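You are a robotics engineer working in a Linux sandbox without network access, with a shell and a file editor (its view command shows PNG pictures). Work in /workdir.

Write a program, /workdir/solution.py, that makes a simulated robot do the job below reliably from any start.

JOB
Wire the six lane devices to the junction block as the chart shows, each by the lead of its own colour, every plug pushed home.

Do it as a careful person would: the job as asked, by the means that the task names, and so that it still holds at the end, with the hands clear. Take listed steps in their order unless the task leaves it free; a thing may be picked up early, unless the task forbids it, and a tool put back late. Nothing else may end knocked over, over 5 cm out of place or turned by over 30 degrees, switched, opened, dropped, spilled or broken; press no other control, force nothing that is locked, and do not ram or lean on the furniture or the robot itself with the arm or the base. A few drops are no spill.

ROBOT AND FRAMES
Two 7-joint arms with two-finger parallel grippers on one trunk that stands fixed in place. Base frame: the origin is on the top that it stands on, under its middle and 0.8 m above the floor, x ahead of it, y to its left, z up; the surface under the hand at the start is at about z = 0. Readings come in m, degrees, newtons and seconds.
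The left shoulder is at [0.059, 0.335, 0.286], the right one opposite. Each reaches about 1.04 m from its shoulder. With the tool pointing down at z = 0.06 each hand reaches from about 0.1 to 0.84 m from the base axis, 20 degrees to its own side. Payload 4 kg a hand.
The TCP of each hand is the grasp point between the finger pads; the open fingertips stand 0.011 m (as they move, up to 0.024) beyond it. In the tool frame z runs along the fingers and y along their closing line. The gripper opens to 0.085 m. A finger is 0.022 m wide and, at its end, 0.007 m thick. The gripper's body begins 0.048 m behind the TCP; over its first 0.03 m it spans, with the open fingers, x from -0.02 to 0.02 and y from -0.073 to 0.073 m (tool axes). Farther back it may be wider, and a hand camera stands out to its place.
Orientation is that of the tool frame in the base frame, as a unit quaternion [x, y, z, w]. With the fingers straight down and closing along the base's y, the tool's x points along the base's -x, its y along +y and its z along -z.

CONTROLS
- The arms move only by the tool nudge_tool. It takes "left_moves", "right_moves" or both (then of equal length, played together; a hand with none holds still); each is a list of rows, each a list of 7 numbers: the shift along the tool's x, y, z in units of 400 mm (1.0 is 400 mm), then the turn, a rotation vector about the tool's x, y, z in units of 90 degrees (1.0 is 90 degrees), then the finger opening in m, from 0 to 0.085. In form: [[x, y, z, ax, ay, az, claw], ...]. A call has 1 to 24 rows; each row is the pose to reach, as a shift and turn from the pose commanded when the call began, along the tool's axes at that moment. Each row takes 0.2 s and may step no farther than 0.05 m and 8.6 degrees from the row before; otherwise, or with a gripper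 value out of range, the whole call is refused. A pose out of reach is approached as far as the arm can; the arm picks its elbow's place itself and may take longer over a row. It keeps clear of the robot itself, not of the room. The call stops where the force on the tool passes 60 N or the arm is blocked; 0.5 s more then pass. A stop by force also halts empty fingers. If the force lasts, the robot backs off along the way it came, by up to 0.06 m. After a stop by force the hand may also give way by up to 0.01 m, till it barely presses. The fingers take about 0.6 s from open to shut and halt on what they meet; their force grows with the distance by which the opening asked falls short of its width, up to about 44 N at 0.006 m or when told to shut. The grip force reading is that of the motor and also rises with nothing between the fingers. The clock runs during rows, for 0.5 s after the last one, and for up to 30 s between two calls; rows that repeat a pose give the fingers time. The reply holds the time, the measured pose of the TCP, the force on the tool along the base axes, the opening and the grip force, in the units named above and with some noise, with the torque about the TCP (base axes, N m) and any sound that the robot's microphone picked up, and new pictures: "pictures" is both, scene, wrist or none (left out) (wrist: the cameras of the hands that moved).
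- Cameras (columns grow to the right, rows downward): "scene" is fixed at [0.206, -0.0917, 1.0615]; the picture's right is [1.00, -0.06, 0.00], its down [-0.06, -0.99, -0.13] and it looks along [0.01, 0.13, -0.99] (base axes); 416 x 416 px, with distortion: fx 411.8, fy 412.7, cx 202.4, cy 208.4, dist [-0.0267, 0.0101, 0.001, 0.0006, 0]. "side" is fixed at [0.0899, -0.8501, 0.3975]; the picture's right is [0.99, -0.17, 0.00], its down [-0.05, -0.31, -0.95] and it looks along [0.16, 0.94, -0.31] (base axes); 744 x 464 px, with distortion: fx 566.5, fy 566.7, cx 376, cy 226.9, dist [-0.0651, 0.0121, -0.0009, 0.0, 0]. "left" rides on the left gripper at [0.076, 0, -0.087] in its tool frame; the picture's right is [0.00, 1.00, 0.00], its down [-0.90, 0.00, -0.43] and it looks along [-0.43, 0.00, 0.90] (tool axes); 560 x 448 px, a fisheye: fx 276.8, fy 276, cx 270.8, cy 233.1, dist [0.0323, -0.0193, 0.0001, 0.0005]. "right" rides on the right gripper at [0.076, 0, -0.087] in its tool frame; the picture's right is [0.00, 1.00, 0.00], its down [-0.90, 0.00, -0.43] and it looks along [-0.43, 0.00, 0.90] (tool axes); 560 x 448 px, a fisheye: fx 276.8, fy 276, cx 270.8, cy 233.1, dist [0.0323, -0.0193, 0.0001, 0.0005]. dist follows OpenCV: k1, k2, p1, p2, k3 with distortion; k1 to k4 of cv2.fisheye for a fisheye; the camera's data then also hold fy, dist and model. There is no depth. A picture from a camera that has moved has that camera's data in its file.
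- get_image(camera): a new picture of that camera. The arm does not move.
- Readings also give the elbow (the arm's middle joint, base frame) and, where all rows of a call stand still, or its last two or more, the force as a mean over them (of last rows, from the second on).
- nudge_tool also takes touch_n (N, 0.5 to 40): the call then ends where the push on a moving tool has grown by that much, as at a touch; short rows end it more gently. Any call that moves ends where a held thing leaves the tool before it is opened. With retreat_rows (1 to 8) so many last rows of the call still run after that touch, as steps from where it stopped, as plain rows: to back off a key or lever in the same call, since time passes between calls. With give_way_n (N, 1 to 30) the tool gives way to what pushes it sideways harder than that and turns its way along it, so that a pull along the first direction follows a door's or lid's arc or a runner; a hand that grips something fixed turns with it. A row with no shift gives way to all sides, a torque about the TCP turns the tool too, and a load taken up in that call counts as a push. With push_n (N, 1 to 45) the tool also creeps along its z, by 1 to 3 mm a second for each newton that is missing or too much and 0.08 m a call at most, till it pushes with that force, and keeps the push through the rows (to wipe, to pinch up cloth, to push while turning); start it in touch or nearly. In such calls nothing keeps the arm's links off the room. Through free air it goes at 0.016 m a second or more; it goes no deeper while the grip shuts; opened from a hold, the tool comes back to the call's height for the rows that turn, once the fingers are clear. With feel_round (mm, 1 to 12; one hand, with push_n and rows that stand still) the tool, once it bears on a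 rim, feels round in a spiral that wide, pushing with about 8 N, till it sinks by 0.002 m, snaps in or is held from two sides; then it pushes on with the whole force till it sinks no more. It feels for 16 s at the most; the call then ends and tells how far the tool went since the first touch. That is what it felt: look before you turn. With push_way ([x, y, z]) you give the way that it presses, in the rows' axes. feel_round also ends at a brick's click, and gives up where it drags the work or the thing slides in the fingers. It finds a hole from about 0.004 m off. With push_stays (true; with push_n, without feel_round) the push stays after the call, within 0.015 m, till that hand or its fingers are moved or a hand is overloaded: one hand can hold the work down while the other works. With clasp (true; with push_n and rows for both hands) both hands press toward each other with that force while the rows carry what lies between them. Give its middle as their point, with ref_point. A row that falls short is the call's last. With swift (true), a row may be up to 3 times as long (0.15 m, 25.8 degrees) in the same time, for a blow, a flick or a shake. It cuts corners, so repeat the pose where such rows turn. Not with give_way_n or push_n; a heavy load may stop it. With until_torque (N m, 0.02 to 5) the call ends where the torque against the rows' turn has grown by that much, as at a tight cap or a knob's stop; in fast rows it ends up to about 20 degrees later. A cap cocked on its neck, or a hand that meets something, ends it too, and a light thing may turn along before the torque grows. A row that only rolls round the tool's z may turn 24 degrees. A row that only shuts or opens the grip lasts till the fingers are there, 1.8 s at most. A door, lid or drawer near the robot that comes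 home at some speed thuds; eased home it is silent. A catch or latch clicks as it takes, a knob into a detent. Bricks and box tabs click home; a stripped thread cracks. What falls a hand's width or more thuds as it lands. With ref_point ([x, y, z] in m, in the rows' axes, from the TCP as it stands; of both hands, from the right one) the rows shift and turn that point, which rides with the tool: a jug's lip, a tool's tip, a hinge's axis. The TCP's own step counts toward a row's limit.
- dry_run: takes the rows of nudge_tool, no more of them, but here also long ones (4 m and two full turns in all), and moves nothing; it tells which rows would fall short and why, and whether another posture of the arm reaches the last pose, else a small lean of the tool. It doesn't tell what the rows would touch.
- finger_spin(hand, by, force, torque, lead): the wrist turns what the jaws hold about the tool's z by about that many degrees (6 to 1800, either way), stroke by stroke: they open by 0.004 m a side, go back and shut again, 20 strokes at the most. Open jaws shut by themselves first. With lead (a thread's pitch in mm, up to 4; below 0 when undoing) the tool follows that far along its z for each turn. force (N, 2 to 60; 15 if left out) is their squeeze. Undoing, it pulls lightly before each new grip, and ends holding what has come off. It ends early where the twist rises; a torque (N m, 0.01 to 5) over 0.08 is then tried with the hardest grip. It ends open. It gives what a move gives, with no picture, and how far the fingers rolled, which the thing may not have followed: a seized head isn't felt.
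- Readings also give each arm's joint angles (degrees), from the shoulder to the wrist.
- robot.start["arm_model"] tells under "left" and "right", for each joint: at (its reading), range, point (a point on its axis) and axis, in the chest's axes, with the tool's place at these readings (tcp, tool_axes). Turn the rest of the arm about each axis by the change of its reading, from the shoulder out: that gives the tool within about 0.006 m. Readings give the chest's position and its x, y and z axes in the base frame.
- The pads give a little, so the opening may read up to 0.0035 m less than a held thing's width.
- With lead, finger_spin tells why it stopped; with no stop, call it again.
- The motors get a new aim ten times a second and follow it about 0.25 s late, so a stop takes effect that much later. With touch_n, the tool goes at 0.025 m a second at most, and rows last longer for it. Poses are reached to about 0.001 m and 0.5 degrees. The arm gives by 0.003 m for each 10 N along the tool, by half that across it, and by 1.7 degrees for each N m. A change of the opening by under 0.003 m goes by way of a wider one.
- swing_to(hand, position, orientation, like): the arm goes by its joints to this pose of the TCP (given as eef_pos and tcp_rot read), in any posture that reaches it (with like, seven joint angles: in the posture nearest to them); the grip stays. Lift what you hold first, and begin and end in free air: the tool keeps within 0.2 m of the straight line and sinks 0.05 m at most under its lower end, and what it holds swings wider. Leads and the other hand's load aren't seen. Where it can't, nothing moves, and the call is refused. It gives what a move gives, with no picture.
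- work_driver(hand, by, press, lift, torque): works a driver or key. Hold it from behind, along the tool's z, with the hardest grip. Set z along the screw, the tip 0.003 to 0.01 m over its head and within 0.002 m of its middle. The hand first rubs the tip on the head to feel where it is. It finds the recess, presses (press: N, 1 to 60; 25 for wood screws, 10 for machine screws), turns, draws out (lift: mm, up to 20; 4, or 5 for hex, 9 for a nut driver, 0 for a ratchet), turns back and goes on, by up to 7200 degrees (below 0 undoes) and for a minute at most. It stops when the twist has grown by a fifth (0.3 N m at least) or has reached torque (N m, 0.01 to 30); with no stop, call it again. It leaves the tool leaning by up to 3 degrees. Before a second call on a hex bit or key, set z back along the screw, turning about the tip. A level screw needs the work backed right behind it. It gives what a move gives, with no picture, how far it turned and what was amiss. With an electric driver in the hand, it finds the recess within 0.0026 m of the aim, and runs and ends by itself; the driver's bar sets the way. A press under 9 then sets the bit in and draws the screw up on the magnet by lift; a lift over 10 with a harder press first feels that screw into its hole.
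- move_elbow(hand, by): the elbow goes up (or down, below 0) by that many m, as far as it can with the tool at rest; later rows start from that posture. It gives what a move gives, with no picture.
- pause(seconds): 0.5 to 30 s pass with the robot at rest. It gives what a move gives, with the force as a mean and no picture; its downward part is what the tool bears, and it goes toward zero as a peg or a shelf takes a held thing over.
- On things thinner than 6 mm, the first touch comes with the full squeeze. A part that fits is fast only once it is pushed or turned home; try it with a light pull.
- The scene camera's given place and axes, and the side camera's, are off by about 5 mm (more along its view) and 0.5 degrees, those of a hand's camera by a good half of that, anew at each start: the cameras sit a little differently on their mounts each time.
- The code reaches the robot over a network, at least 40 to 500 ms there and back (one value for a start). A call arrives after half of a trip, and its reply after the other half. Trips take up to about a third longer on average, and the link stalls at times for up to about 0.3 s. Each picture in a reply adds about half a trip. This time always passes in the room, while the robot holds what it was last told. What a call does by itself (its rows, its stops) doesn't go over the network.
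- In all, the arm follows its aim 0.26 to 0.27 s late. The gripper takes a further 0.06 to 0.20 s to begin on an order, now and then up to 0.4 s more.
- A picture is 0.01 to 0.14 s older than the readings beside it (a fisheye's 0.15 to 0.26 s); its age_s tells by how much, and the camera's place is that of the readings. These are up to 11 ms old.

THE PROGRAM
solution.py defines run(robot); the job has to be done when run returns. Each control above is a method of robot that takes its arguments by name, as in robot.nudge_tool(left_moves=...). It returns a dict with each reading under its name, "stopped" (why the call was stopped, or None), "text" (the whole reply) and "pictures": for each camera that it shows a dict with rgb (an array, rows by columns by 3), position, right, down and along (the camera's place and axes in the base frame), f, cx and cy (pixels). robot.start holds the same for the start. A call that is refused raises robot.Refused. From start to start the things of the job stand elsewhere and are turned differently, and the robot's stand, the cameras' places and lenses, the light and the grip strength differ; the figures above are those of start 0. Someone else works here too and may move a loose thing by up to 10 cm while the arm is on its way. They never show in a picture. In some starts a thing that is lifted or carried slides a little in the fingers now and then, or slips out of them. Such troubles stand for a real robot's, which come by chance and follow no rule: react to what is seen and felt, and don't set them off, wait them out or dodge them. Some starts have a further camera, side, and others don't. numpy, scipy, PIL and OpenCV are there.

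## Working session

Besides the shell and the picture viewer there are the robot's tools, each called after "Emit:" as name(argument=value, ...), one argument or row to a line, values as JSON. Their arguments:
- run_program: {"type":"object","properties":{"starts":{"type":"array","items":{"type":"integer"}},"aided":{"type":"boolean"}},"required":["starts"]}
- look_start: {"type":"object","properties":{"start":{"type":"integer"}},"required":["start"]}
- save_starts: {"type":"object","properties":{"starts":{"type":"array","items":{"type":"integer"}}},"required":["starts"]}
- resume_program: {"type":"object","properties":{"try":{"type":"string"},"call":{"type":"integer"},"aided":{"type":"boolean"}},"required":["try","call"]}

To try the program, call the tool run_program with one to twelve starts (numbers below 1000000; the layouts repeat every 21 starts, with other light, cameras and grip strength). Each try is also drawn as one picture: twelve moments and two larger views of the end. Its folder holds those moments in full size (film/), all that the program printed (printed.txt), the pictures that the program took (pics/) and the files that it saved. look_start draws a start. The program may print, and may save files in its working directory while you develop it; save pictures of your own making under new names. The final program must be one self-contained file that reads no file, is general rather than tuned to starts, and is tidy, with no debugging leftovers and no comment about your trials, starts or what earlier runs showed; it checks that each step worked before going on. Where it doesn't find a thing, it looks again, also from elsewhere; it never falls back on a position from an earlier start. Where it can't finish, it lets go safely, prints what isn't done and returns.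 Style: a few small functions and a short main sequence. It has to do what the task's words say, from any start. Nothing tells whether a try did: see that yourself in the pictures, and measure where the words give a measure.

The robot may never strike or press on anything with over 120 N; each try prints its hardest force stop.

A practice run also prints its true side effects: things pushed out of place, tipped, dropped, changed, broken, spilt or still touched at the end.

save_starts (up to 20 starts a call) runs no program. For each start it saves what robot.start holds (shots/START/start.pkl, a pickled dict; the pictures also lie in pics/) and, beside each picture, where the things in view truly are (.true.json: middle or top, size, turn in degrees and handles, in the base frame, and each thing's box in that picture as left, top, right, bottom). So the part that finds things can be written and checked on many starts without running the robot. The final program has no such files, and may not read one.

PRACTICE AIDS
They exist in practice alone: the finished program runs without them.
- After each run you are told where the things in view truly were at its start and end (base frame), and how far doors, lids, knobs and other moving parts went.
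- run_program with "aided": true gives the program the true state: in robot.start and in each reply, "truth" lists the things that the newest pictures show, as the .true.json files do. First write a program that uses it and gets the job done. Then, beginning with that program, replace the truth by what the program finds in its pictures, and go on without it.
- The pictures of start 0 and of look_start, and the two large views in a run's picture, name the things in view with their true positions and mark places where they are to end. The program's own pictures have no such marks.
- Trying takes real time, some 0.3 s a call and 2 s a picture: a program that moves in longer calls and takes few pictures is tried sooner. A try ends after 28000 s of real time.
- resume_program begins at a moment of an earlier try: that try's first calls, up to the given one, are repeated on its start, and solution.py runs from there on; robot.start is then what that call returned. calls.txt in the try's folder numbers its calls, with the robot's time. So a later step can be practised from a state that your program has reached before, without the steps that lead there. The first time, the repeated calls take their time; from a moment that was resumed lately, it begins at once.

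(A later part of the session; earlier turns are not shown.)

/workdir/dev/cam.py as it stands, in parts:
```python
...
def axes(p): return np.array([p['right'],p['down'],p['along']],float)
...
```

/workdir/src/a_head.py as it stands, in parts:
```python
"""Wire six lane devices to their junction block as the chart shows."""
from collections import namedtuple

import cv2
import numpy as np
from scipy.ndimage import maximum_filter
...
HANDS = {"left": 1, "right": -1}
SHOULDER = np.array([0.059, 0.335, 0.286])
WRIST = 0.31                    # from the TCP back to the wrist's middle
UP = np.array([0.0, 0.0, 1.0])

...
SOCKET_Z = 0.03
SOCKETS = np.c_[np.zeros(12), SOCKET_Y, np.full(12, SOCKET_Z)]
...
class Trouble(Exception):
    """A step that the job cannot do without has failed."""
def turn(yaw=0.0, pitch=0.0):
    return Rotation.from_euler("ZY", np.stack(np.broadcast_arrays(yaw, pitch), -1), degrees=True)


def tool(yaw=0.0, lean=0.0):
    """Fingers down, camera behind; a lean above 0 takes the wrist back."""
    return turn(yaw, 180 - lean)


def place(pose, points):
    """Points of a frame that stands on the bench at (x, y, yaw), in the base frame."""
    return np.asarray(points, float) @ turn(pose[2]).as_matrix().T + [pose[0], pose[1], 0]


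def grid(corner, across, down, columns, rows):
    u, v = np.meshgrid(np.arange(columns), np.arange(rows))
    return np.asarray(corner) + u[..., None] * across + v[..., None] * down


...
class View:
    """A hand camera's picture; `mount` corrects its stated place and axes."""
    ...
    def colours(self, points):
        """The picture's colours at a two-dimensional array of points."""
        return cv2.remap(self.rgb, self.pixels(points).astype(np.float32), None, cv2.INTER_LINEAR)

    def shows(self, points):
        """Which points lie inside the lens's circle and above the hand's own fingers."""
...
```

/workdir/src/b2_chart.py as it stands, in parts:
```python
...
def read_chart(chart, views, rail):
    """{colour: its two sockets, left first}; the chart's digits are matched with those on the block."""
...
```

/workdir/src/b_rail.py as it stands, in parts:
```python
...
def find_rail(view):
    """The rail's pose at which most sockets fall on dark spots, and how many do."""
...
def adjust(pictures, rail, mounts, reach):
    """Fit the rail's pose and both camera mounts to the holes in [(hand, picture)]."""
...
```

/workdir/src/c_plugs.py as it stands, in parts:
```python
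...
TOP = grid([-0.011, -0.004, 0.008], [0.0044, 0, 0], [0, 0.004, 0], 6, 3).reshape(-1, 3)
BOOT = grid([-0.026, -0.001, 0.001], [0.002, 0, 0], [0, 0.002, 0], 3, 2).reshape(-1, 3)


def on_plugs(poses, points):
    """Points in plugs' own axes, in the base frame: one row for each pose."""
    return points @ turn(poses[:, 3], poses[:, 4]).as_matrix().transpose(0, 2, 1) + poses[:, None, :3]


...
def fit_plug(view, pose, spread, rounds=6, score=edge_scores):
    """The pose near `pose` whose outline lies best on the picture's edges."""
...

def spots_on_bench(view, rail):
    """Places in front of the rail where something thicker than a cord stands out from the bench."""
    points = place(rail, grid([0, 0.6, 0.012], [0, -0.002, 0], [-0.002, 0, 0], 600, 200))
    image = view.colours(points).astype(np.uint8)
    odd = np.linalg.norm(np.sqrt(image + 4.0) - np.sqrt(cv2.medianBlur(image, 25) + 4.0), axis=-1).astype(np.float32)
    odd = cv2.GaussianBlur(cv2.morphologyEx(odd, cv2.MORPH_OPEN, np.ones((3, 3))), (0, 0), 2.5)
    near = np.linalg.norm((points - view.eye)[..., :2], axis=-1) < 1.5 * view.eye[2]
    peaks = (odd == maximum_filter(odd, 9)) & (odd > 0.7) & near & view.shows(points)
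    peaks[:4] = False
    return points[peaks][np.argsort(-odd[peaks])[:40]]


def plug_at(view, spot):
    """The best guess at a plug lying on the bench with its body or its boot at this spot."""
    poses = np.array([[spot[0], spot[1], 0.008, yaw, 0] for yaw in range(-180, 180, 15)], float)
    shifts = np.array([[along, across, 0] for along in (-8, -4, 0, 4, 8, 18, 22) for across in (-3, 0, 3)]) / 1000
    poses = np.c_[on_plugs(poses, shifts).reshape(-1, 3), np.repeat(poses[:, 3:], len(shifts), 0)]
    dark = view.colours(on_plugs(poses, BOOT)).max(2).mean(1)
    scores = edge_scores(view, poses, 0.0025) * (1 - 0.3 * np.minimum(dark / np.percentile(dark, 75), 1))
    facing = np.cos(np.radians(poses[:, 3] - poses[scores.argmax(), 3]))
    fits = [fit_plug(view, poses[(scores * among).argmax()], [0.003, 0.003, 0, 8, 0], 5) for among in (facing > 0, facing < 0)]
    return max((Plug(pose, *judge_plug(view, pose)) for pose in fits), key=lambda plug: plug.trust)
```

```bash
cd /workdir; cp -r src src_v0
python3 - <<'E'
import re
s=open('src/c_plugs.py').read()
a=s.index('def spots_on_bench'); b=s.index('def plug_at')
s=s[:a]+'''def oddness(view, points):
    """How much each point of a 2 mm grid differs from the bench round it."""
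    image = view.colours(points).astype(np.uint8)
    return np.linalg.norm(np.sqrt(image + 4.0) - np.sqrt(cv2.medianBlur(image, 25) + 4.0), axis=-1).astype(np.float32)


def spots_on_bench(view, rail):
    """Places in front of the rail where something thicker than a cord stands out from the bench."""
    points = place(rail, BENCH)
    odd = cv2.GaussianBlur(cv2.morphologyEx(oddness(view, points), cv2.MORPH_OPEN, np.ones((3, 3))), (0, 0), 2.5)
    near = np.linalg.norm((points - view.eye)[..., :2], axis=-1) < 1.5 * view.eye[2]
    peaks = (odd == maximum_filter(odd, 9)) & (odd > 0.7) & near & view.shows(points)
    peaks[:4] = False
    return points[peaks][np.argsort(-odd[peaks])[:40]]


'''+s[b:]
s=s.replace("BOOT = grid([-0.026, -0.001, 0.001], [0.002, 0, 0], [0, 0.002, 0], 3, 2).reshape(-1, 3)\n","BOOT = grid([-0.026, -0.001, 0.001], [0.002, 0, 0], [0, 0.002, 0], 3, 2).reshape(-1, 3)\nBENCH = grid([0, 0.6, 0.012], [0, -0.002, 0], [-0.002, 0, 0], 600, 200)\n")
open('src/c_plugs.py','w').write(s)

s=open('src/a_head.py').read()
s=s.replace("from collections import namedtuple\n","from collections import namedtuple\nfrom itertools import product\nfrom types import SimpleNamespace\n")
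s=s.replace('UP = np.array','''POSTURE = [-25, 25, -65, 125, 35, 50, 120]       # joint angles with room to move all over the bench
GAP = 0.024                     # an opening that clears a plug and fits between two plugs in the block
UP = np.array''')
open('src/a_head.py','w').write(s)
E
cat > src/d_arms.py <<'E'
# ---------------------------------------------------------------- arms

class Arms:
    """Moves the hands to poses in the base frame and keeps the newest readings."""

    def __init__(self, robot):
        self.robot, self.reply = robot, robot.start
        self.aim = {hand: self.pose(hand) for hand in HANDS}
        self.opening = {hand: 0.085 for hand in HANDS}

    def read(self, hand, name):
        return np.array(self.reply[f"{hand}_{name}"])

    def pose(self, hand):
        return self.read(hand, "eef_pos"), Rotation.from_quat(self.read(hand, "tcp_rot"))

    def way(self, hand, position, orientation):
        """The shift and the turn from the commanded pose to this one, in the tool's axes."""
        back = self.aim[hand][1].inv()
        return np.r_[back.apply(position - self.aim[hand][0]), (back * orientation).as_rotvec(degrees=True)]

    def row(self, hand, way):
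        return [*map(float, way / ([0.4] * 3 + [90] * 3)), self.opening[hand]]

    def reaches(self, hand, poses):
        rows = [self.row(hand, self.way(hand, *pose)) for pose in poses]
        return "fall short" not in self.robot.dry_run(**{f"{hand}_moves": rows})["text"]

    def move(self, goals, step=0.035, rest=0, pictures="none", **options):
        """Take hands straight to {hand: (position, orientation)}; True if nothing cut the move short."""
        ways = {hand: self.way(hand, *goal) for hand, goal in goals.items()}
        count = max(max(np.linalg.norm(way[:3]) / step, np.linalg.norm(way[3:]) / 7) for way in ways.values())
        if count > 18:
            half = {hand: ((self.aim[hand][0] + goals[hand][0]) / 2,
                           self.aim[hand][1] * Rotation.from_rotvec(way[3:] / 2, degrees=True)) for hand, way in ways.items()}
            return self.move(half, step, **options) and self.move(goals, step, rest, pictures, **options)
        shares = np.r_[np.linspace(0, 1, int(count) + 2)[1:], np.ones(rest)]
        rows = {f"{hand}_moves": [self.row(hand, share * way) for share in shares] for hand, way in ways.items()}
        self.reply = self.robot.nudge_tool(**rows, pictures=pictures, **options)
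        done = not self.reply["stopped"] and "out of reach" not in self.reply["text"]
        self.aim.update(goals if done else {hand: self.pose(hand) for hand in goals})
        return done

    def move_exactly(self, hand, position, orientation, **options):
        for _ in range(3):
            if not self.move({hand: (position, orientation)}, rest=1, **options):
                return False
            if np.linalg.norm(self.pose(hand)[0] - position) < 0.0018:
                break
            self.aim[hand] = self.pose(hand)
        return True

    def shift(self, hand, by, **options):
        return self.move({hand: (self.aim[hand][0] + by, self.aim[hand][1])}, **options)

    def grip(self, hand, opening):
        """Open or shut the fingers; gives the width at which they stand."""
        self.opening[hand] = opening
        self.move({hand: self.aim[hand]}, rest=1)
        return self.read(hand, "gripper_width")

    def swing(self, hand, position, orientation):
        self.reply = self.robot.swing_to(hand=hand, position=position.tolist(), orientation=orientation.as_quat().tolist(), like=POSTURE)
        self.aim[hand] = self.pose(hand)

    def look(self, frame, x, y, z, yaw=0, lean=0):
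        """[(hand, picture)] from mirrored poses in a frame that stands on the bench."""
        goals = {hand: (place(frame, [x, side * y, z]), tool(frame[2] + side * yaw, lean)) for hand, side in HANDS.items()}
        self.move(goals, rest=3, pictures="wrist")
        return [(hand, self.picture(hand)) for hand in HANDS]

    def picture(self, hand):
        return self.reply["pictures"].get(hand) or self.robot.get_image(camera=hand)["pictures"][hand]


E
cat > src/e_job.py <<'E'
# ---------------------------------------------------------------- looking round

def locate_rail(arms):
    for y in (0.18, 0.08, 0.3):
        pictures = arms.look((0, 0, 0), 0.34, y, 0.17, lean=16)
        votes, rail = max((find_rail(View(picture)) for _, picture in pictures), key=lambda found: found[0])
        if votes > 6:
            return rail, pictures
    raise Trouble("the row of sockets is not in sight")


def survey(arms):
    """Find the rail, correct the hand cameras on its sockets and read the chart."""
    for hand, side in HANDS.items():
        arms.swing(hand, np.array([0.36, side * 0.2, 0.2]), tool(0, 10))
    rail, pictures = locate_rail(arms)
    mounts = {hand: np.zeros(6) for hand in HANDS}
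    for aside in (0, 0.04, -0.03):
        for x, y, z, yaw, lean in [(-0.06, 0.17, 0.08, 0, 12), (-0.07, 0.2, 0.07, -25, 8), (-0.07, 0.2, 0.07, 30, 8), (-0.05, 0.24, 0.06, 0, 0)]:
            pictures += arms.look(rail, x, y + aside, z, yaw, lean)
        for reach in (0.012, 0.003):
            rail, mounts, support = adjust(pictures, rail, mounts, reach)
        LOGP('survey', rail, mounts, support)
        if support >= 14:
            break
    else:
        raise Trouble("the sockets are not clear in the pictures")
    views = [View(picture, mounts[hand]) for hand, picture in pictures]
    for y, (hand, side) in product((0.2, 0.12), HANDS.items()):
        home = place(rail, [-0.06, side * 0.2, 0.2]), tool(rail[2])
        arms.move({hand: home})
        arms.swing(hand, place(rail, [-0.08, side * y, 0.38]), tool(rail[2], 35))
        chart = View(arms.picture(hand), mounts[hand])
        arms.swing(hand, *home)
        try:
            return rail, mounts, read_chart(chart, views, rail)
        except Trouble as trouble:
            print(f"looking again: {trouble}")
    raise Trouble("the chart cannot be read")


def free_sockets(job, colour):
    return [socket for socket in job.wiring[colour] if socket not in job.seated]


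def seated_pose(job, socket):
    return np.r_[place(job.rail, SOCKETS[socket] - [0.016, 0, 0]), job.rail[2], 0]


def plugs_in(job, view, spots):
    """The plugs at these spots, without those that sit in sockets."""
    taken = np.array([seated_pose(job, socket)[:3] for socket in job.seated]).reshape(-1, 3)
    taken += (taken - view.eye) * 0.022 / (view.eye[2] - SOCKET_Z)
    plugs = [plug_at(view, spot) for spot in spots if all(np.linalg.norm(taken - spot, axis=1) > 0.016)]
    return [plug for plug in plugs if plug.trust > 0.3 and all(np.linalg.norm(taken - plug.pose[:3], axis=1) > 0.016)]


def loose_plugs(job):
    """The plugs that lie on the bench; looks from more places while some are missing."""
    found, job.views = [], []
    for x, y, lean in [(-0.06, 0.18, -5), (-0.1, 0.3, -15), (-0.13, 0.12, -20)]:
        views = [View(picture, job.mounts[hand]) for hand, picture in job.arms.look(job.rail, x, y, 0.2, lean=lean)]
        found += [plug for view in views for plug in plugs_in(job, view, spots_on_bench(view, job.rail))]
        job.views += views
        plugs = []
        for plug in sorted(found, key=lambda plug: -plug.trust):
            apart = all(np.linalg.norm(plug.pose[:2] - other.pose[:2]) > 0.015 for other in plugs)
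            if apart and sum(other.colour == plug.colour for other in plugs) < len(free_sockets(job, plug.colour)):
                plugs.append(plug)
        LOGP('plugs', ' '.join(f"{p.colour[:3]}({p.pose[0]*1000:.0f},{p.pose[1]*1000:.0f},{p.pose[3]:.0f}){p.trust*100:.0f}" for p in plugs))
        if sum(plug.trust > 0.4 for plug in plugs) == 12 - len(job.seated):
            break
    return plugs


# ---------------------------------------------------------------- choosing

def cord_between(first, second):
    """Roughly where a lead's cord lies when its plugs are at these poses."""
    ends = on_plugs(np.array([first, second]), np.array([[-0.02, 0, 0], [-1.02, 0, 0]]))[..., :2]
    t = np.linspace(0, 1, 60)[:, None]
    for bulge in np.arange(0.05, 0.3, 0.01):
        a, b = ends[:, 0] + bulge * (ends[:, 1] - ends[:, 0])
        cord = (1 - t) ** 3 * ends[0, 0] + 3 * t * (1 - t) * ((1 - t) * a + t * b) + t ** 3 * ends[1, 0]
        if np.linalg.norm(np.diff(cord, axis=0), axis=1).sum() > 0.41:
            break
    return cord


def misses_at(job, pose):
    return sum(np.linalg.norm(pose[:2] - miss) < 0.02 for miss in job.misses)


def next_move(job, plugs):
    """The (plug, socket) whose cord is least likely to come down on plugs that are still to be picked."""
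    options = []
    for plug in plugs:
        free, others = free_sockets(job, plug.colour), [other for other in plugs if other is not plug]
        mates = [other.pose for other in others if other.colour == plug.colour]
        socket = min(free, key=lambda socket: abs(seated_pose(job, socket)[1] - plug.pose[1]))
        if mates:
            socket = free[int(plug.pose[1] < mates[0][1])]
        goal = seated_pose(job, socket)
        mates += [seated_pose(job, other) for other in job.wiring[plug.colour] if other in job.seated]
        cord = cord_between(goal, mates[0] if mates else plug.pose)
        cost = np.linalg.norm(goal[:2] - plug.pose[:2]) + misses_at(job, plug.pose) + (not mates) + (plug.trust < 0.4)
        for other in others:
            gaps = np.linalg.norm(cord - other.pose[:2], axis=1)[:40 if other.colour == plug.colour else 60]
            cost += 0.1 * np.exp(-(gaps / 0.03) ** 2).sum()
        if mates and (goal[1] - mates[0][1]) * (plug.pose[1] - mates[0][1]) < 0:
            cost += 0.5
        options.append((cost, plug, socket))
    LOGP('costs', ' '.join(f"{p.colour[:3]}{s}:{c:.2f}" for c, p, s in options))
    return min(options, key=lambda option: option[0])[1:]


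def grip_pose(pose, grip):
    """The tool's pose with the fingertips on both sides of a plug."""
    orientation = tool(pose[3] + grip.flip, grip.lean)
    middle = on_plugs(pose[None], np.array([[-0.002, 0, 0]]))[0, 0]
    return middle - orientation.apply([0, 0, 0.022]) + 0.008 * abs(np.sin(np.radians(grip.lean))) * UP, orientation


def hover_pose(pose, grip):
    position, orientation = grip_pose(pose, grip)
    return position + orientation.apply([-0.012, 0, -0.075]), orientation


def within_reach(hand, position, orientation):
    wrist = position - orientation.apply([0, 0, WRIST])
    return 0.26 < np.linalg.norm(wrist - SHOULDER * [1, HANDS[hand], 1]) < 0.69


def choose_grip(job, pose, goal):
    """The plainest way of holding a plug that an arm can manage, or None."""
    hands = sorted(HANDS, key=lambda hand: -HANDS[hand] * (pose[1] + goal[1]))
    for flip, lean, hand in product((0, 180), (0, -12, 12, -24, 24), hands):
        grip = Grip(hand, lean, flip)
        poses = [hover_pose(pose, grip), grip_pose(pose, grip)]
        if all(within_reach(hand, *one) for one in poses) and HANDS[hand] * pose[1] > -0.2 and job.arms.reaches(hand, poses):
            return grip
    return None


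# ---------------------------------------------------------------- picking and plugging

def hover(job, plug, socket):
    """Bring a hand over a plug and measure it anew: (pose, grip, view), or None if it is not there."""
    arms, pose = job.arms, plug.pose
    for _ in range(3):
        grip = choose_grip(job, pose, seated_pose(job, socket))
        LOGP('grip', grip)
        if grip is None:
            return None
        goals = {hand: (np.array([0.33, side * 0.48, 0.25]), tool(side * 20)) for hand, side in HANDS.items()}
        goals[grip.hand], arms.opening[grip.hand] = hover_pose(pose, grip), GAP
        if not arms.move(goals, rest=3):
            return None
        view = View(arms.picture(grip.hand), job.mounts[grip.hand])
        spots = [spot for spot in spots_on_bench(view, job.rail) if np.linalg.norm(spot[:2] - pose[:2]) < 0.04]
        seen = [other for other in plugs_in(job, view, [pose[:3], *spots]) if other.colour == plug.colour]
        LOGP('hover', [(p.pose.round(4).tolist(), round(p.trust, 2)) for p in seen])
        if not seen:
            return None
        before, pose = pose, fit_plug(view, max(seen, key=lambda other: other.trust).pose, [0.001, 0.001, 0, 2, 0])
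        if np.linalg.norm(pose[:2] - before[:2]) < 0.012 and np.cos(np.radians(pose[3] - before[3])) > 0.97:
            return pose, grip, view
    return None


def clear_entry(job, view, pose):
    """How far along the plug the fingers should come down so that they meet bare bench."""
    points = on_plugs(pose[None], grid([-0.08, -0.05, 0], [0, 0.002, 0], [0.002, 0, 0], 51, 81).reshape(-1, 3)).reshape(81, 51, 3)
    odd = np.clip(oddness(view, points) - 0.8, 0, 1)
    tracks = odd[:, 15:20].mean(1) + odd[:, 31:36].mean(1)
    clutter = np.convolve(tracks, np.ones(15), "same")
    along = np.arange(-40, 41) * 0.002
    ahead = (points[:, 25, :2] - job.rail[:2]) @ turn(job.rail[2]).as_matrix()[:2, 0]
    cost = clutter + 30 * abs(along) + 100 * ((abs(along) > 0.04) | ((along != 0) & (ahead > -0.06)))
    LOGP('entry', along[cost.argmin()], clutter[20:61:4].round(1))
    return along[cost.argmin()]


def pick(job, pose, grip, entry):
    """Come down beside the plug, slide along to its middle and shut; True if just the plug is held."""
    arms, hand = job.arms, grip.hand
    position, orientation = grip_pose(pose, grip)
    aside = turn(pose[3]).apply([entry, 0, 0])
    held = (arms.move_exactly(hand, position + aside + 0.035 * UP, orientation)
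            and arms.shift(hand, -0.035 * UP, touch_n=8)
            and (abs(entry) < 0.002 or arms.shift(hand, -aside, touch_n=8))
            and abs(arms.grip(hand, 0) - 0.016) < 0.002)
    LOGP('pick', held, arms.pose(hand)[0] - position, arms.read(hand, 'gripper_width'), arms.reply['stopped'])
    return held


def holds(arms, hand):
    return abs(arms.read(hand, "gripper_width") - 0.016) < 0.003


def carry(job, hand, position, orientation):
    """Lift the plug over the others and bring it to just above this pose of the tool."""
    arms = job.arms
    return (arms.shift(hand, (0.085 - arms.aim[hand][0][2]) * UP, step=0.02)
            and arms.move({hand: (np.r_[position[:2], 0.085], orientation)}, step=0.03) and holds(arms, hand))


def push_home(job, hand):
    """Push the held plug into the socket before it; True if it then stands a light pull."""
    arms, inward = job.arms, turn(job.rail[2]).apply([1.0, 0, 0])
    arms.reply = arms.robot.nudge_tool(**{f"{hand}_moves": [[0] * 7] * 5}, push_n=18, push_way=[-1, 0, 0], feel_round=5)
    arms.aim[hand] = arms.pose(hand)
    home, force = arms.aim[hand][0], arms.read(hand, "ft_force")
    LOGP('push', home - place(job.rail, [0, 0, 0]), force, arms.reply.get('heard'), arms.reply['stopped'], arms.reply.get(f'the {hand} tool went since the first touch'))
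    arms.shift(hand, -0.004 * inward, rest=2)
    fast = (arms.read(hand, "ft_force") - force) @ inward > 3 and (home - arms.pose(hand)[0]) @ inward < 0.0015
    LOGP('pull', fast, arms.pose(hand)[0] - home, arms.read(hand, "ft_force"), arms.reply.get('heard'))
    if fast:
        arms.shift(hand, 0.006 * inward, rest=1)
        arms.shift(hand, -0.002 * inward)
    return fast and holds(arms, hand)


def plug_in(job, hand, socket, height):
    """Seat the plug that is held with the tool `height` above its middle."""
    arms = job.arms
    before, orientation = place(job.rail, SOCKETS[socket] + [-0.037, 0, height]), tool(job.rail[2])
    if not carry(job, hand, before - turn(job.rail[2]).apply([0.01, 0, 0]), orientation):
        return False
    if not (arms.move_exactly(hand, before, orientation, step=0.012) and holds(arms, hand)):
        return False
    if push_home(job, hand):
        return True
    arms.move({hand: (before - turn(job.rail[2]).apply([0.01, 0, 0]), orientation)}, step=0.01)
    return False


def bare_place(job, near):
    """The pose of a plug on bare bench in easy reach, close to the point `near`."""
    points = place(job.rail, BENCH)
    odd = np.min([np.where(view.shows(points), np.clip(oddness(view, points) - 0.8, 0, 1), 1) for view in job.views], 0)
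    cost = cv2.blur(odd, (25, 35)) + 0.5 * np.linalg.norm((points - near)[..., :2], axis=-1)
    cost += (BENCH[..., 0] > -0.09) | (np.hypot(points[..., 0] - SHOULDER[0], abs(points[..., 1]) - SHOULDER[1]) < 0.28)
    return np.r_[points.reshape(-1, 3)[cost.argmin(), :2], 0.008, job.rail[2], 0]


def lay_down(job, grip, near):
    position, orientation = grip_pose(bare_place(job, near), grip)
    LOGP('lay down', position)
    if carry(job, grip.hand, position, orientation):
        job.arms.move({grip.hand: (position + 0.001 * UP, orientation)}, touch_n=4)


def let_go(arms, hand):
    arms.grip(hand, GAP)
    arms.shift(hand, max(0.1 - arms.aim[hand][0][2], 0) * UP - [0.004, 0, 0], step=0.02)


def wire(job, plug, socket):
    """Try to put one plug into its socket; a plug that is badly held is laid down for a new grip."""
    arms, found = job.arms, hover(job, plug, socket)
    if found is None:
        return False
    pose, grip, view = found
    done = False
    if pick(job, pose, grip, clear_entry(job, view, pose)):
        goal = seated_pose(job, socket)
        if not (grip.lean or grip.flip) and within_reach(grip.hand, *grip_pose(goal, grip)):
            done = plug_in(job, grip.hand, socket, arms.pose(grip.hand)[0][2] - pose[2])
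        if not done and holds(arms, grip.hand):
            lay_down(job, grip, (pose[:3] + goal[:3]) / 2)
    let_go(arms, grip.hand)
    return done


def run(robot):
    arms = Arms(robot)
    rail, mounts, wiring = survey(arms)
    LOGP(wiring)
    job = SimpleNamespace(arms=arms, rail=rail, mounts=mounts, wiring=wiring, seated=set(), misses=[], views=[])
    while len(job.seated) < 12 and len(job.misses) < 7:
        plugs = loose_plugs(job)
        if not plugs:
            break
        plug, socket = next_move(job, plugs)
        LOGP('>>>', plug.colour, socket)
        if wire(job, plug, socket):
            job.seated.add(socket)
        else:
            LOGP('MISS')
            job.misses.append(plug.pose[:2])
    arms.look(rail, -0.06, 0.16, 0.16)
    LOGP('END', len(job.seated), len(job.misses))
E
sed -i 's/^Plug = namedtuple.*/&\nGrip = namedtuple("Grip", "hand lean flip")/' src/a_head.py
cat > dev/log_hook.py <<'E'


import pickle as _pk, time as _tm
np.set_printoptions(precision=4, suppress=True, linewidth=200)
class _Log:
    def __init__(s, robot):
        s._r = robot; s.start = robot.start; s.Refused = robot.Refused; s.log = [('start', {}, robot.start)]; s.t = 0; s.lines = []
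    def __getattr__(s, name):
        f = getattr(s._r, name)
        def call(**k):
            o = f(**k); s.t = o.get('t', s.t)
            small = dict(o); small['pictures'] = {h: {**p, 'rgb': cv2.imencode('.png', p['rgb'])[1]} for h, p in o.get('pictures', {}).items()}
            s.log.append((name, k, small))
            if o.get('heard') not in (None, 'snap'): LOGP('HEARD', o['heard'])
            if o.get('stopped') and 'sank' not in o['stopped']: LOGP('STOP', o['stopped'])
            if name != 'dry_run' and 'out of reach' in o['text']: LOGP('REACH', [l for l in o['text'].split('\n') if 'reach' in l])
            if name == 'dry_run' and 'fall short' in o['text']: LOGP('DRY', o['text'][:200])
            return o
        return call
LOG = None
def LOGP(*a):
    if LOG is not None:
        LOG.lines.append(f'[{len(LOG.log)-1} {LOG.t:.0f}s] ' + ' '.join(map(str, a)))
        if a[0] in ('END',): print(*a)
_run = run
def run(robot):
    global LOG
    LOG = r = _Log(robot); t = _tm.time()
    try: _run(r)
    finally:
        _pk.dump(r.log, open('log.pkl', 'wb')); open('trace.txt', 'w').write('\n'.join(r.lines) + '\n'); print('real time', round(_tm.time() - t), 'cpu', round(_tm.process_time()))
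E
cat > dev/build.sh <<'E'
#!/bin/sh
cd /workdir; cat src/a_head.py src/b_rail.py src/b2_chart.py src/c_plugs.py src/d_arms.py src/e_job.py dev/log_hook.py > solution.py; python3 -c "import solution" && wc -l solution.py
E
chmod +x dev/build.sh; dev/build.sh
```

```text
711 solution.py
```

Emit:
run_program(
  starts=[25,21],
)

```text
start 25: the program ran to its end; ended at 451 s after 210 calls; force stops 0; side effects: pressed on gantry with the arm or base; picture: runs/008_start25/film.png
truly, at the start (base frame, m): yellow lead middle [0.246, 0.123, 0.004]; yellow plug middle [0.35, 0.198, 0.008], turned -72.0 degrees; yellow plug middle [0.374, 0.122, 0.008], turned -74.0 degrees; blue lead middle [0.259, 0.298, 0.003]; blue plug middle [0.38, 0.34, 0.008], turned -89.0 degrees; blue plug middle [0.382, 0.26, 0.008], turned -89.0 degrees; red lead middle [0.32, 0.076, 0.003]; red plug middle [0.448, 0.079, 0.008], turned -107.0 degrees; red plug middle [0.425, 0.002, 0.008], turned -107.0 degrees; white lead middle [0.305, -0.124, 0.003]; white plug middle [0.442, -0.112, 0.008], turned -96.0 degrees; white plug middle [0.407, -0.181, 0.008], turned -98.0 degrees; green lead middle [0.307, -0.098, 0.004]; green plug middle [0.43, -0.062, 0.008], turned -91.0 degrees; green plug middle [0.429, -0.141, 0.008], turned -92.0 degrees; black lead middle [0.304, -0.362, 0.003]
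truly, at the end (base frame, m): yellow lead middle [0.379, 0.14, 0.013]; yellow plug middle [0.482, 0.27, 0.031], turned -90.0 degrees; yellow plug middle [0.482, 0.011, 0.029], turned -89.0 degrees; blue lead middle [0.378, 0.072, 0.018]; blue plug middle [0.482, 0.2, 0.031], turned -90.0 degrees; blue plug middle [0.482, -0.057, 0.031], turned -90.0 degrees; red lead middle [0.377, -0.031, 0.011]; red plug middle [0.482, 0.045, 0.031], turned -90.0 degrees; red plug middle [0.482, -0.014, 0.008], turned -41.0 degrees; white lead middle [0.347, -0.169, 0.009]; white plug middle [0.453, -0.11, 0.008], turned -89.0 degrees; white plug middle [0.482, -0.21, 0.031], turned -90.0 degrees; green lead middle [0.368, -0.211, 0.013]; green plug middle [0.481, -0.125, 0.03], turned -90.0 degrees; green plug middle [0.482, -0.28, 0.031], turned -90.0 degrees; black lead middle [0.304, -0.362, 0.003]
END 9 7
real time 1214 cpu 119

start 21: the program ran to its end; ended at 631 s after 278 calls; force stops 0; side effects: pressed on gantry with the arm or base; picture: runs/008_start21/film.png
truly, at the start (base frame, m): yellow lead middle [0.143, 0.175, 0.003]; yellow plug middle [0.271, 0.19, 0.008], turned -101.0 degrees; yellow plug middle [0.255, 0.111, 0.008], turned -101.0 degrees; blue lead middle [0.227, 0.327, 0.003]; blue plug middle [0.355, 0.316, 0.008], turned -113.0 degrees; blue plug middle [0.323, 0.242, 0.008], turned -113.0 degrees; red lead middle [0.223, 0.1, 0.004]; red plug middle [0.35, 0.078, 0.008], turned -118.0 degrees; red plug middle [0.312, 0.008, 0.008], turned -118.0 degrees; white lead middle [0.143, -0.22, 0.004]; white plug middle [0.275, -0.192, 0.008], turned -97.0 degrees; white plug middle [0.251, -0.285, 0.008], turned -96.0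 degrees; green lead middle [0.166, -0.119, 0.003]; green plug middle [0.275, -0.052, 0.008], turned -76.0 degrees; green plug middle [0.295, -0.13, 0.008], turned -75.0 degrees; black lead middle [0.224, -0.294, 0.003]
truly, at the end (base frame, m): yellow lead middle [0.285, 0.144, 0.027]; yellow plug middle [0.382, 0.269, 0.03], turned -89.0 degrees; yellow plug middle [0.382, 0.011, 0.031], turned -91.0 degrees; blue lead middle [0.277, 0.076, 0.018]; blue plug middle [0.382, 0.2, 0.031], turned -90.0 degrees; blue plug middle [0.382, -0.055, 0.03], turned -95.0 degrees; red lead middle [0.262, 0.089, 0.014]; red plug middle [0.382, 0.13, 0.031], turned -90.0 degrees; red plug middle [0.382, 0.046, 0.03], turned -93.0 degrees; white lead middle [0.268, -0.118, 0.014]; white plug middle [0.382, -0.023, 0.031], turned -90.0 degrees; white plug middle [0.382, -0.21, 0.029], turned -90.0 degrees; green lead middle [0.382, -0.244, 0.048]; green plug middle [0.324, -0.378, 0.008], turned 110.0 degrees; green plug middle [0.303, -0.237, 0.012], turned 151.0 degrees; black lead middle [0.361, -0.457, 0.004]
END 11 7
real time 1928 cpu 134
```

```bash
cd /workdir; cut -c1-260 runs/008_start25/trace.txt | grep -v costs
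```

```text
[7 22s] survey [ 0.5    -0.0403  0.0067] {'left': array([ 0.0007, -0.001 ,  0.006 , -0.0022, -0.0009, -0.0029]), 'right': array([-0.    ,  0.0014, -0.0019, -0.0042, -0.0024, -0.0005])} 27
[11 35s] {'yellow': [0, 4], 'blue': [1, 6], 'red': [2, 3], 'white': [5, 9], 'green': [8, 10], 'black': [7, 11]}
[12 39s] plugs yel(350,198,19)80 whi(409,-182,-12)78 red(449,78,-17)78 red(426,1,-18)77 yel(375,122,17)77 gre(430,-141,-1)75 gre(432,-62,-1)73 blu(381,339,-1)72 blu(382,259,0)72 bla(434,-365,-20)68 bla(408,-440,-19)67 whi(444,-112,-4)62
[12 39s] >>> green 10
[13 39s] grip Grip(hand='right', lean=0, flip=0)
[15 48s] hover [([0.4305, -0.1413, 0.008, -1.1675, 0.0], np.float64(0.62)), ([0.4306, -0.1412, 0.008, -1.0145, 0.0], np.float64(0.61))]
[15 48s] entry -0.04 [ 2.6  4.7  8.2 12.6 16.3 17.5 15.8 13.2 11.1 10.2  9.3]
[19 55s] pick True [-0.0007  0.0012  0.0005] 0.016 None
[24 64s] push [-0.0177 -0.2396  0.0532] [-1.2 -0.1  0.6] snap stopped in row 5 (right hand): it sank and bears again, or is held from two sides; the commanded pose is now the measured one [0.0072, 0.0003, 0.0005]
[25 66s] pull True [-0.0002  0.     -0.0002] [ 5.9 -0.4 -2.5] None
[30 72s] STOP stopped in row 4 (left hand): the arm was blocked (upper arm on something outside); the commanded pose is now the measured one
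[30 72s] plugs yel(376,129,12)78 yel(351,205,16)78 red(429,-7,-16)74 blu(383,267,-0)73 whi(412,-185,-7)72 red(450,86,-21)72 blu(381,348,2)72 bla(437,-365,-19)67 bla(412,-439,-19)63
[31 78s] STOP stopped in row 2 (left hand): the arm was blocked (upper arm on something outside); the commanded pose is now the measured one
[31 78s] plugs yel(383,127,11)78 yel(357,204,17)78 red(430,-3,-16)75 blu(384,348,2)73 blu(383,267,-0)73 whi(413,-181,-8)73 red(459,84,-21)72 bla(437,-360,-20)68 bla(412,-434,-19)64
[32 84s] STOP stopped in row 3 (left hand): the arm was blocked; the commanded pose is now the measured one
[32 84s] plugs yel(383,127,11)78 yel(357,204,17)78 red(426,5,-16)77 whi(409,-180,-7)76 blu(384,348,2)73 blu(383,267,-0)73 red(459,84,-21)72 gre(434,-65,27)72 bla(434,-363,-19)69 bla(409,-437,-18)66 whi(509,36,52)31
[32 84s] >>> green 8
[33 84s] grip Grip(hand='right', lean=0, flip=0)
[35 91s] hover [([0.4348, -0.0668, 0.008, 25.054, 0.0], np.float64(0.69)), ([0.4349, -0.0668, 0.008, 24.713, 0.0], np.float64(0.69)), ([0.4347, -0.0668, 0.008, 24.8891, 0.0], np.float64(0.69))]
[35 91s] entry 0.004 [15.7 11.7  7.9  4.9  3.3  3.6  2.5  2.4  3.8  4.2  5.8]
[40 98s] pick True [-0.0002 -0.0015  0.0007] 0.0159 None
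[44 106s] push [-0.017  -0.085   0.0538] [-1.3  0.1  0.5] snap stopped in row 5 (right hand): it sank and bears again, or is held from two sides; the commanded pose is now the measured one [0.0075, 0.0, 0.0009]
[45 108s] pull True [-0.0001  0.     -0.0001] [ 4.4  1.4 -1. ] None
[50 114s] STOP stopped in row 4 (left hand): the arm was blocked (upper arm on something outside); the commanded pose is now the measured one
[50 114s] plugs yel(350,209,17)78 yel(376,132,12)78 red(427,4,-16)76 red(450,80,-16)74 blu(382,271,1)74 whi(452,-107,-4)71 blu(378,352,1)71 whi(410,-176,-9)66 bla(433,-356,-19)65 bla(408,-421,3)34
[51 119s] STOP stopped in row 3 (left hand): the arm was blocked (upper arm on something outside); the commanded pose is now the measured one
[51 119s] plugs yel(350,209,17)78 yel(376,132,12)78 red(431,-8,-17)76 red(455,67,-17)74 blu(382,271,1)74 whi(452,-107,-4)71 blu(381,339,2)71 whi(412,-188,-9)69 bla(433,-356,-19)65 bla(435,-375,-20)65
[51 119s] >>> white 9
[52 119s] grip Grip(hand='right', lean=0, flip=0)
[54 126s] hover [([0.4096, -0.1812, 0.008, -7.1514, 0.0], np.float64(0.78)), ([0.4095, -0.1813, 0.008, -7.5108, 0.0], np.float64(0.78)), ([0.4094, -0.1812, 0.008, -7.0029, 0.0], np.float64(0.78))]
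[54 126s] entry 0.028 [12.8 15.6 15.9 16.4 17.4 15.1 11.1  5.5  0.8  0.2  2.1]
[59 134s] pick True [-0.0001  0.      0.0008] 0.016 None
[63 142s] push [-0.0164 -0.1697  0.0539] [-1.7 -0.6  0.9] snap stopped in row 5 (right hand): it sank and bears again, or is held from two sides; the commanded pose is now the measured one [0.0077, 0.0001, 0.0013]
[64 143s] pull True [-0.0002  0.     -0.0002] [ 5.3 -0.1 -3.1] None
[69 150s] STOP stopped in row 5 (left hand): the arm was blocked (upper arm on something outside); the commanded pose is now the measured one
[69 150s] plugs yel(350,208,17)78 yel(376,132,12)78 red(428,-1,-17)76 blu(381,271,-0)74 red(450,72,-24)72 blu(379,352,2)71 bla(408,-435,-20)67 bla(434,-361,-18)66 whi(453,-112,-4)65
[69 150s] >>> white 5
[70 150s] grip Grip(hand='right', lean=0, flip=0)
[72 156s] hover [([0.4538, -0.1111, 0.008, -5.0421, 0.0], np.float64(0.78)), ([0.4537, -0.1114, 0.008, -5.697, 0.0], np.float64(0.78))]
[72 156s] entry -0.028 [11.6 10.2 11.4 16.1 21.  22.1 20.  16.7 15.3 18.9 19. ]
[75 161s] STOP stopped in row 1 (right hand): the force on the tool changed by as much as was asked; the commanded pose now lies on the row's line, as far along as the tool got
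[75 161s] pick False [-0.0114  0.0007 -0.0017] 0.0241 stopped in row 1 (right hand): the force on the tool changed by as much as was asked; the commanded pose now lies on the row's line, as far along as the tool got
[77 164s] MISS
[78 166s] STOP stopped in row 5 (left hand): the arm was blocked (upper arm on something outside); the commanded pose is now the measured one
[78 166s] plugs yel(376,131,12)77 yel(351,207,16)77 whi(453,-109,-3)77 red(427,3,-16)76 blu(382,270,0)74 red(450,88,-21)70 blu(380,350,2)70 bla(433,-361,-19)67
[79 172s] STOP stopped in row 3 (left hand): the arm was blocked (forearm on something outside); the commanded pose is now the measured one
[79 172s] plugs yel(382,128,12)78 yel(356,205,17)78 whi(453,-109,-3)77 red(427,3,-16)76 blu(387,269,4)75 red(450,82,-21)74 blu(380,350,2)70 bla(407,-424,-22)68 bla(433,-361,-19)67
[79 172s] >>> red 3
[80 172s] grip Grip(hand='left', lean=0, flip=0)
[81 180s] STOP stopped in row 2 (left hand): the arm was blocked (upper arm on something outside); the commanded pose is now the measured one
[81 180s] MISS
[82 182s] STOP stopped in row 2 (left hand): the arm was blocked (upper arm on something outside); the commanded pose is now the measured one
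[82 182s] plugs yel(375,122,13)78 yel(351,197,17)77 red(426,2,-17)76 whi(453,-110,-2)75 blu(383,259,-0)74 red(449,77,-21)73 blu(381,340,1)71 bla(407,-439,-19)68 bla(433,-364,-20)65
[82 182s] >>> red 2
[83 182s] grip Grip(hand='left', lean=0, flip=0)
[85 190s] hover [([0.4494, 0.0787, 0.008, -16.7198, 0.0], np.float64(0.79)), ([0.4495, 0.0787, 0.008, -16.3437, 0.0], np.float64(0.79)), ([0.4493, 0.0785, 0.008, -17.4205, 0.0], np.float64(0.79))]
[85 190s] entry 0.0 [ 7.8  6.6  6.6  7.   6.1  5.6  3.9  1.9  4.2  8.2 11.5]
[88 195s] pick True [-0.0001 -0.0002  0.0003] 0.0161 None
[92 203s] push [-0.017   0.17    0.0534] [-2.2 -0.6  0.1] snap stopped in row 5 (left hand): it sank and bears again, or is held from two sides; the commanded pose is now the measured one [0.0073, -0.0003, 0.0011]
[93 204s] pull True [-0.0002  0.0001 -0.0001] [ 4.8 -2.  -2.6] None
[98 212s] plugs yel(351,198,18)79 red(427,1,-16)77 yel(392,140,8)77 whi(453,-112,-7)72 blu(381,340,1)71 blu(383,260,0)71 bla(434,-365,-19)69 bla(408,-440,-18)67
[98 212s] >>> yellow 4
[99 212s] grip Grip(hand='left', lean=0, flip=0)
[101 221s] hover [([0.3926, 0.1394, 0.008, 7.6308, 0.0], np.float64(0.79)), ([0.3926, 0.1394, 0.008, 7.5014, 0.0], np.float64(0.79)), ([0.3927, 0.1394, 0.008, 7.6041, 0.0], np.float64(0.79))]
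[101 221s] entry -0.038 [ 6.6  7.1  8.3  7.3  8.4  9.4  9.8 10.3 10.4 10.5 11. ]
[107 231s] pick True [-0.0006 -0.0003  0.001 ] 0.0159 None
[109 234s] HEARD pop
[112 241s] push [-0.0175  0.0508  0.0541] [-0.7  0.5  0.2] snap stopped in row 5 (left hand): it sank and bears again, or is held from two sides; the commanded pose is now the measured one [0.0074, -0.0002, 0.0011]
[113 242s] pull True [-0.0001  0.0001 -0.0001] [ 4.6 -2.  -2.2] None
[118 249s] plugs yel(354,198,48)80 whi(455,-111,-2)79 red(476,53,32)76 blu(381,339,-0)72 blu(383,260,1)72 bla(433,-365,-20)68 bla(408,-440,-19)67
[118 249s] >>> red 3
[119 249s] grip Grip(hand='left', lean=0, flip=0)
[121 258s] hover [([0.4757, 0.0541, 0.008, 31.5476, 0.0], np.float64(0.79)), ([0.4757, 0.0539, 0.008, 31.2723, 0.0], np.float64(0.79)), ([0.4758, 0.054, 0.008, 30.71, 0.0], np.float64(0.79))]
[121 258s] entry 0.0 [ 7.9  6.9  8.5  8.9  9.5 12.5 14.  14.6 16.  16.4 16.7]
[124 263s] STOP stopped in row 2 (left hand): the force on the tool changed by as much as was asked; the commanded pose now lies on the row's line, as far along as the tool got
[124 263s] pick False [ 0.0012 -0.0014  0.012 ] 0.024 stopped in row 2 (left hand): the force on the tool changed by as much as was asked; the commanded pose now lies on the row's line, as far along as the tool got
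[126 265s] MISS
[127 268s] plugs yel(354,198,48)80 whi(455,-111,-1)77 red(476,53,34)76 blu(381,339,1)73 blu(383,260,1)72 bla(434,-365,-19)68 bla(408,-440,-18)66
[127 268s] >>> yellow 0
[128 268s] grip Grip(hand='left', lean=0, flip=0)
[130 276s] hover [([0.3543, 0.1974, 0.008, 47.3765, 0.0], np.float64(0.79)), ([0.3542, 0.1973, 0.008, 46.7966, 0.0], np.float64(0.79))]
[130 276s] entry -0.04 [ 0.3  1.   4.9  8.5 10.9 10.3  6.5  3.4  1.1  2.3  8.2]
[134 283s] pick True [0.0008 0.0015 0.0007] 0.0159 None
[138 292s] push [-0.0163  0.3101  0.0536] [-1.  -0.3  0.4] snap stopped in row 5 (left hand): it sank and bears again, or is held from two sides; the commanded pose is now the measured one [0.0067, 0.0003, 0.0008]
[139 293s] pull True [-0.0002  0.     -0.0002] [ 4.5  0.  -2.4] None
[144 301s] plugs whi(454,-112,-3)79 red(475,54,29)76 blu(382,260,2)74 blu(381,339,1)72 bla(434,-365,-19)68 bla(408,-440,-19)67
[144 301s] >>> blue 6
[145 301s] grip Grip(hand='left', lean=0, flip=0)
[147 309s] hover [([0.3831, 0.2602, 0.008, 1.8383, 0.0], np.float64(0.72)), ([0.3829, 0.2601, 0.008, 1.54, 0.0], np.float64(0.72)), ([0.3831, 0.2602, 0.008, 1.6475, 0.0], np.float64(0.72))]
[147 309s] entry -0.02 [0.9 0.7 0.8 1.  2.4 4.2 7.6 9.3 8.  5.7 4.4]
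[152 316s] pick True [ 0.0005  0.0017 -0.0002] 0.016 None
[157 326s] push [-0.0168 -0.0173  0.0527] [-1.9  0.9  0. ] snap stopped in row 5 (left hand): it sank and bears again, or is held from two sides; the commanded pose is now the measured one [0.0072, -0.0003, 0.0006]
[158 328s] pull True [-0.0002  0.0001 -0.0001] [ 6.5 -2.5 -1.6] None
[163 335s] plugs whi(455,-111,-2)78 red(475,54,29)76 blu(374,280,71)70 bla(434,-365,-19)68 bla(407,-440,-18)66
[163 335s] >>> blue 1
[164 335s] grip Grip(hand='left', lean=0, flip=0)
[166 346s] hover [([0.3745, 0.2796, 0.008, 71.0203, 0.0], np.float64(0.71)), ([0.3744, 0.2795, 0.008, 71.3223, 0.0], np.float64(0.71)), ([0.3744, 0.2797, 0.008, 71.1338, 0.0], np.float64(0.71))]
[166 346s] entry 0.018000000000000002 [3.4 1.3 0.8 0.8 1.1 1.1 0.6 0.1 0.  0.1 1.2]
[171 353s] pick True [ 0.0001 -0.0003  0.0014] 0.0162 None
[175 363s] push [-0.0181  0.2396  0.0547] [-1.3 -0.2  0.1] snap stopped in row 5 (left hand): it sank and bears again, or is held from two sides; the commanded pose is now the measured one [0.0075, -0.0004, 0.0011]
[176 364s] pull True [-0.0002  0.     -0.0001] [ 5.6 -0.6 -2.3] None
[181 371s] plugs red(475,54,28)75 whi(455,-112,-2)74 bla(434,-365,-19)68 bla(408,-440,-18)68
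[181 371s] >>> black 7
[182 371s] grip Grip(hand='right', lean=0, flip=0)
[183 381s] STOP stopped in row 8 (left hand): the arm was blocked (upper arm on something outside); the commanded pose is now the measured one
[183 381s] MISS
[184 384s] plugs red(475,54,28)76 whi(455,-112,-2)74 bla(434,-365,-19)68 bla(408,-440,-18)67
[184 384s] >>> black 11
[185 384s] grip Grip(hand='right', lean=0, flip=0)
[186 392s] STOP stopped in row 8 (left hand): the arm was blocked (upper arm on something outside); the commanded pose is now the measured one
[186 392s] MISS
[187 394s] plugs whi(455,-111,-2)78 red(475,54,30)76 bla(434,-365,-19)68 bla(408,-440,-18)67
[187 394s] >>> red 3
[188 394s] grip Grip(hand='left', lean=0, flip=0)
[190 404s] hover [([0.4751, 0.055, 0.008, 25.4123, 0.0], np.float64(0.78)), ([0.4753, 0.0552, 0.008, 26.1547, 0.0], np.float64(0.78)), ([0.475, 0.0551, 0.008, 26.2575, 0.0], np.float64(0.78))]
[190 404s] entry -0.04 [11.5  9.3  9.3 10.6 12.4 15.4 17.7 18.4 18.6 18.2 17.7]
[194 411s] pick True [-0.002  -0.0027  0.0027] 0.0162 None
[198 420s] push [-0.0186  0.0848  0.0561] [-0.6 -0.2 -0.3] snap stopped in row 5 (left hand): it sank and bears again, or is held from two sides; the commanded pose is now the measured one [0.0073, -0.0003, 0.0014]
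[199 421s] pull True [-0.0003  0.     -0.0002] [ 6.  -1.4 -2.3] None
[204 428s] plugs whi(455,-112,-1)76 bla(434,-365,-19)68 bla(407,-439,-20)65
[204 428s] >>> white 5
[205 428s] grip Grip(hand='right', lean=0, flip=0)
[206 436s] STOP stopped in row 8 (left hand): the arm was blocked (upper arm on something outside); the commanded pose is now the measured one
[206 436s] MISS
[207 439s] plugs whi(455,-112,-2)78 bla(434,-365,-19)68 bla(408,-440,-20)66
[207 439s] >>> black 7
[208 439s] grip Grip(hand='right', lean=0, flip=0)
[209 448s] STOP stopped in row 8 (left hand): the arm was blocked (upper arm on something outside); the commanded pose is now the measured one
[209 448s] MISS
[210 451s] END 9 7
```

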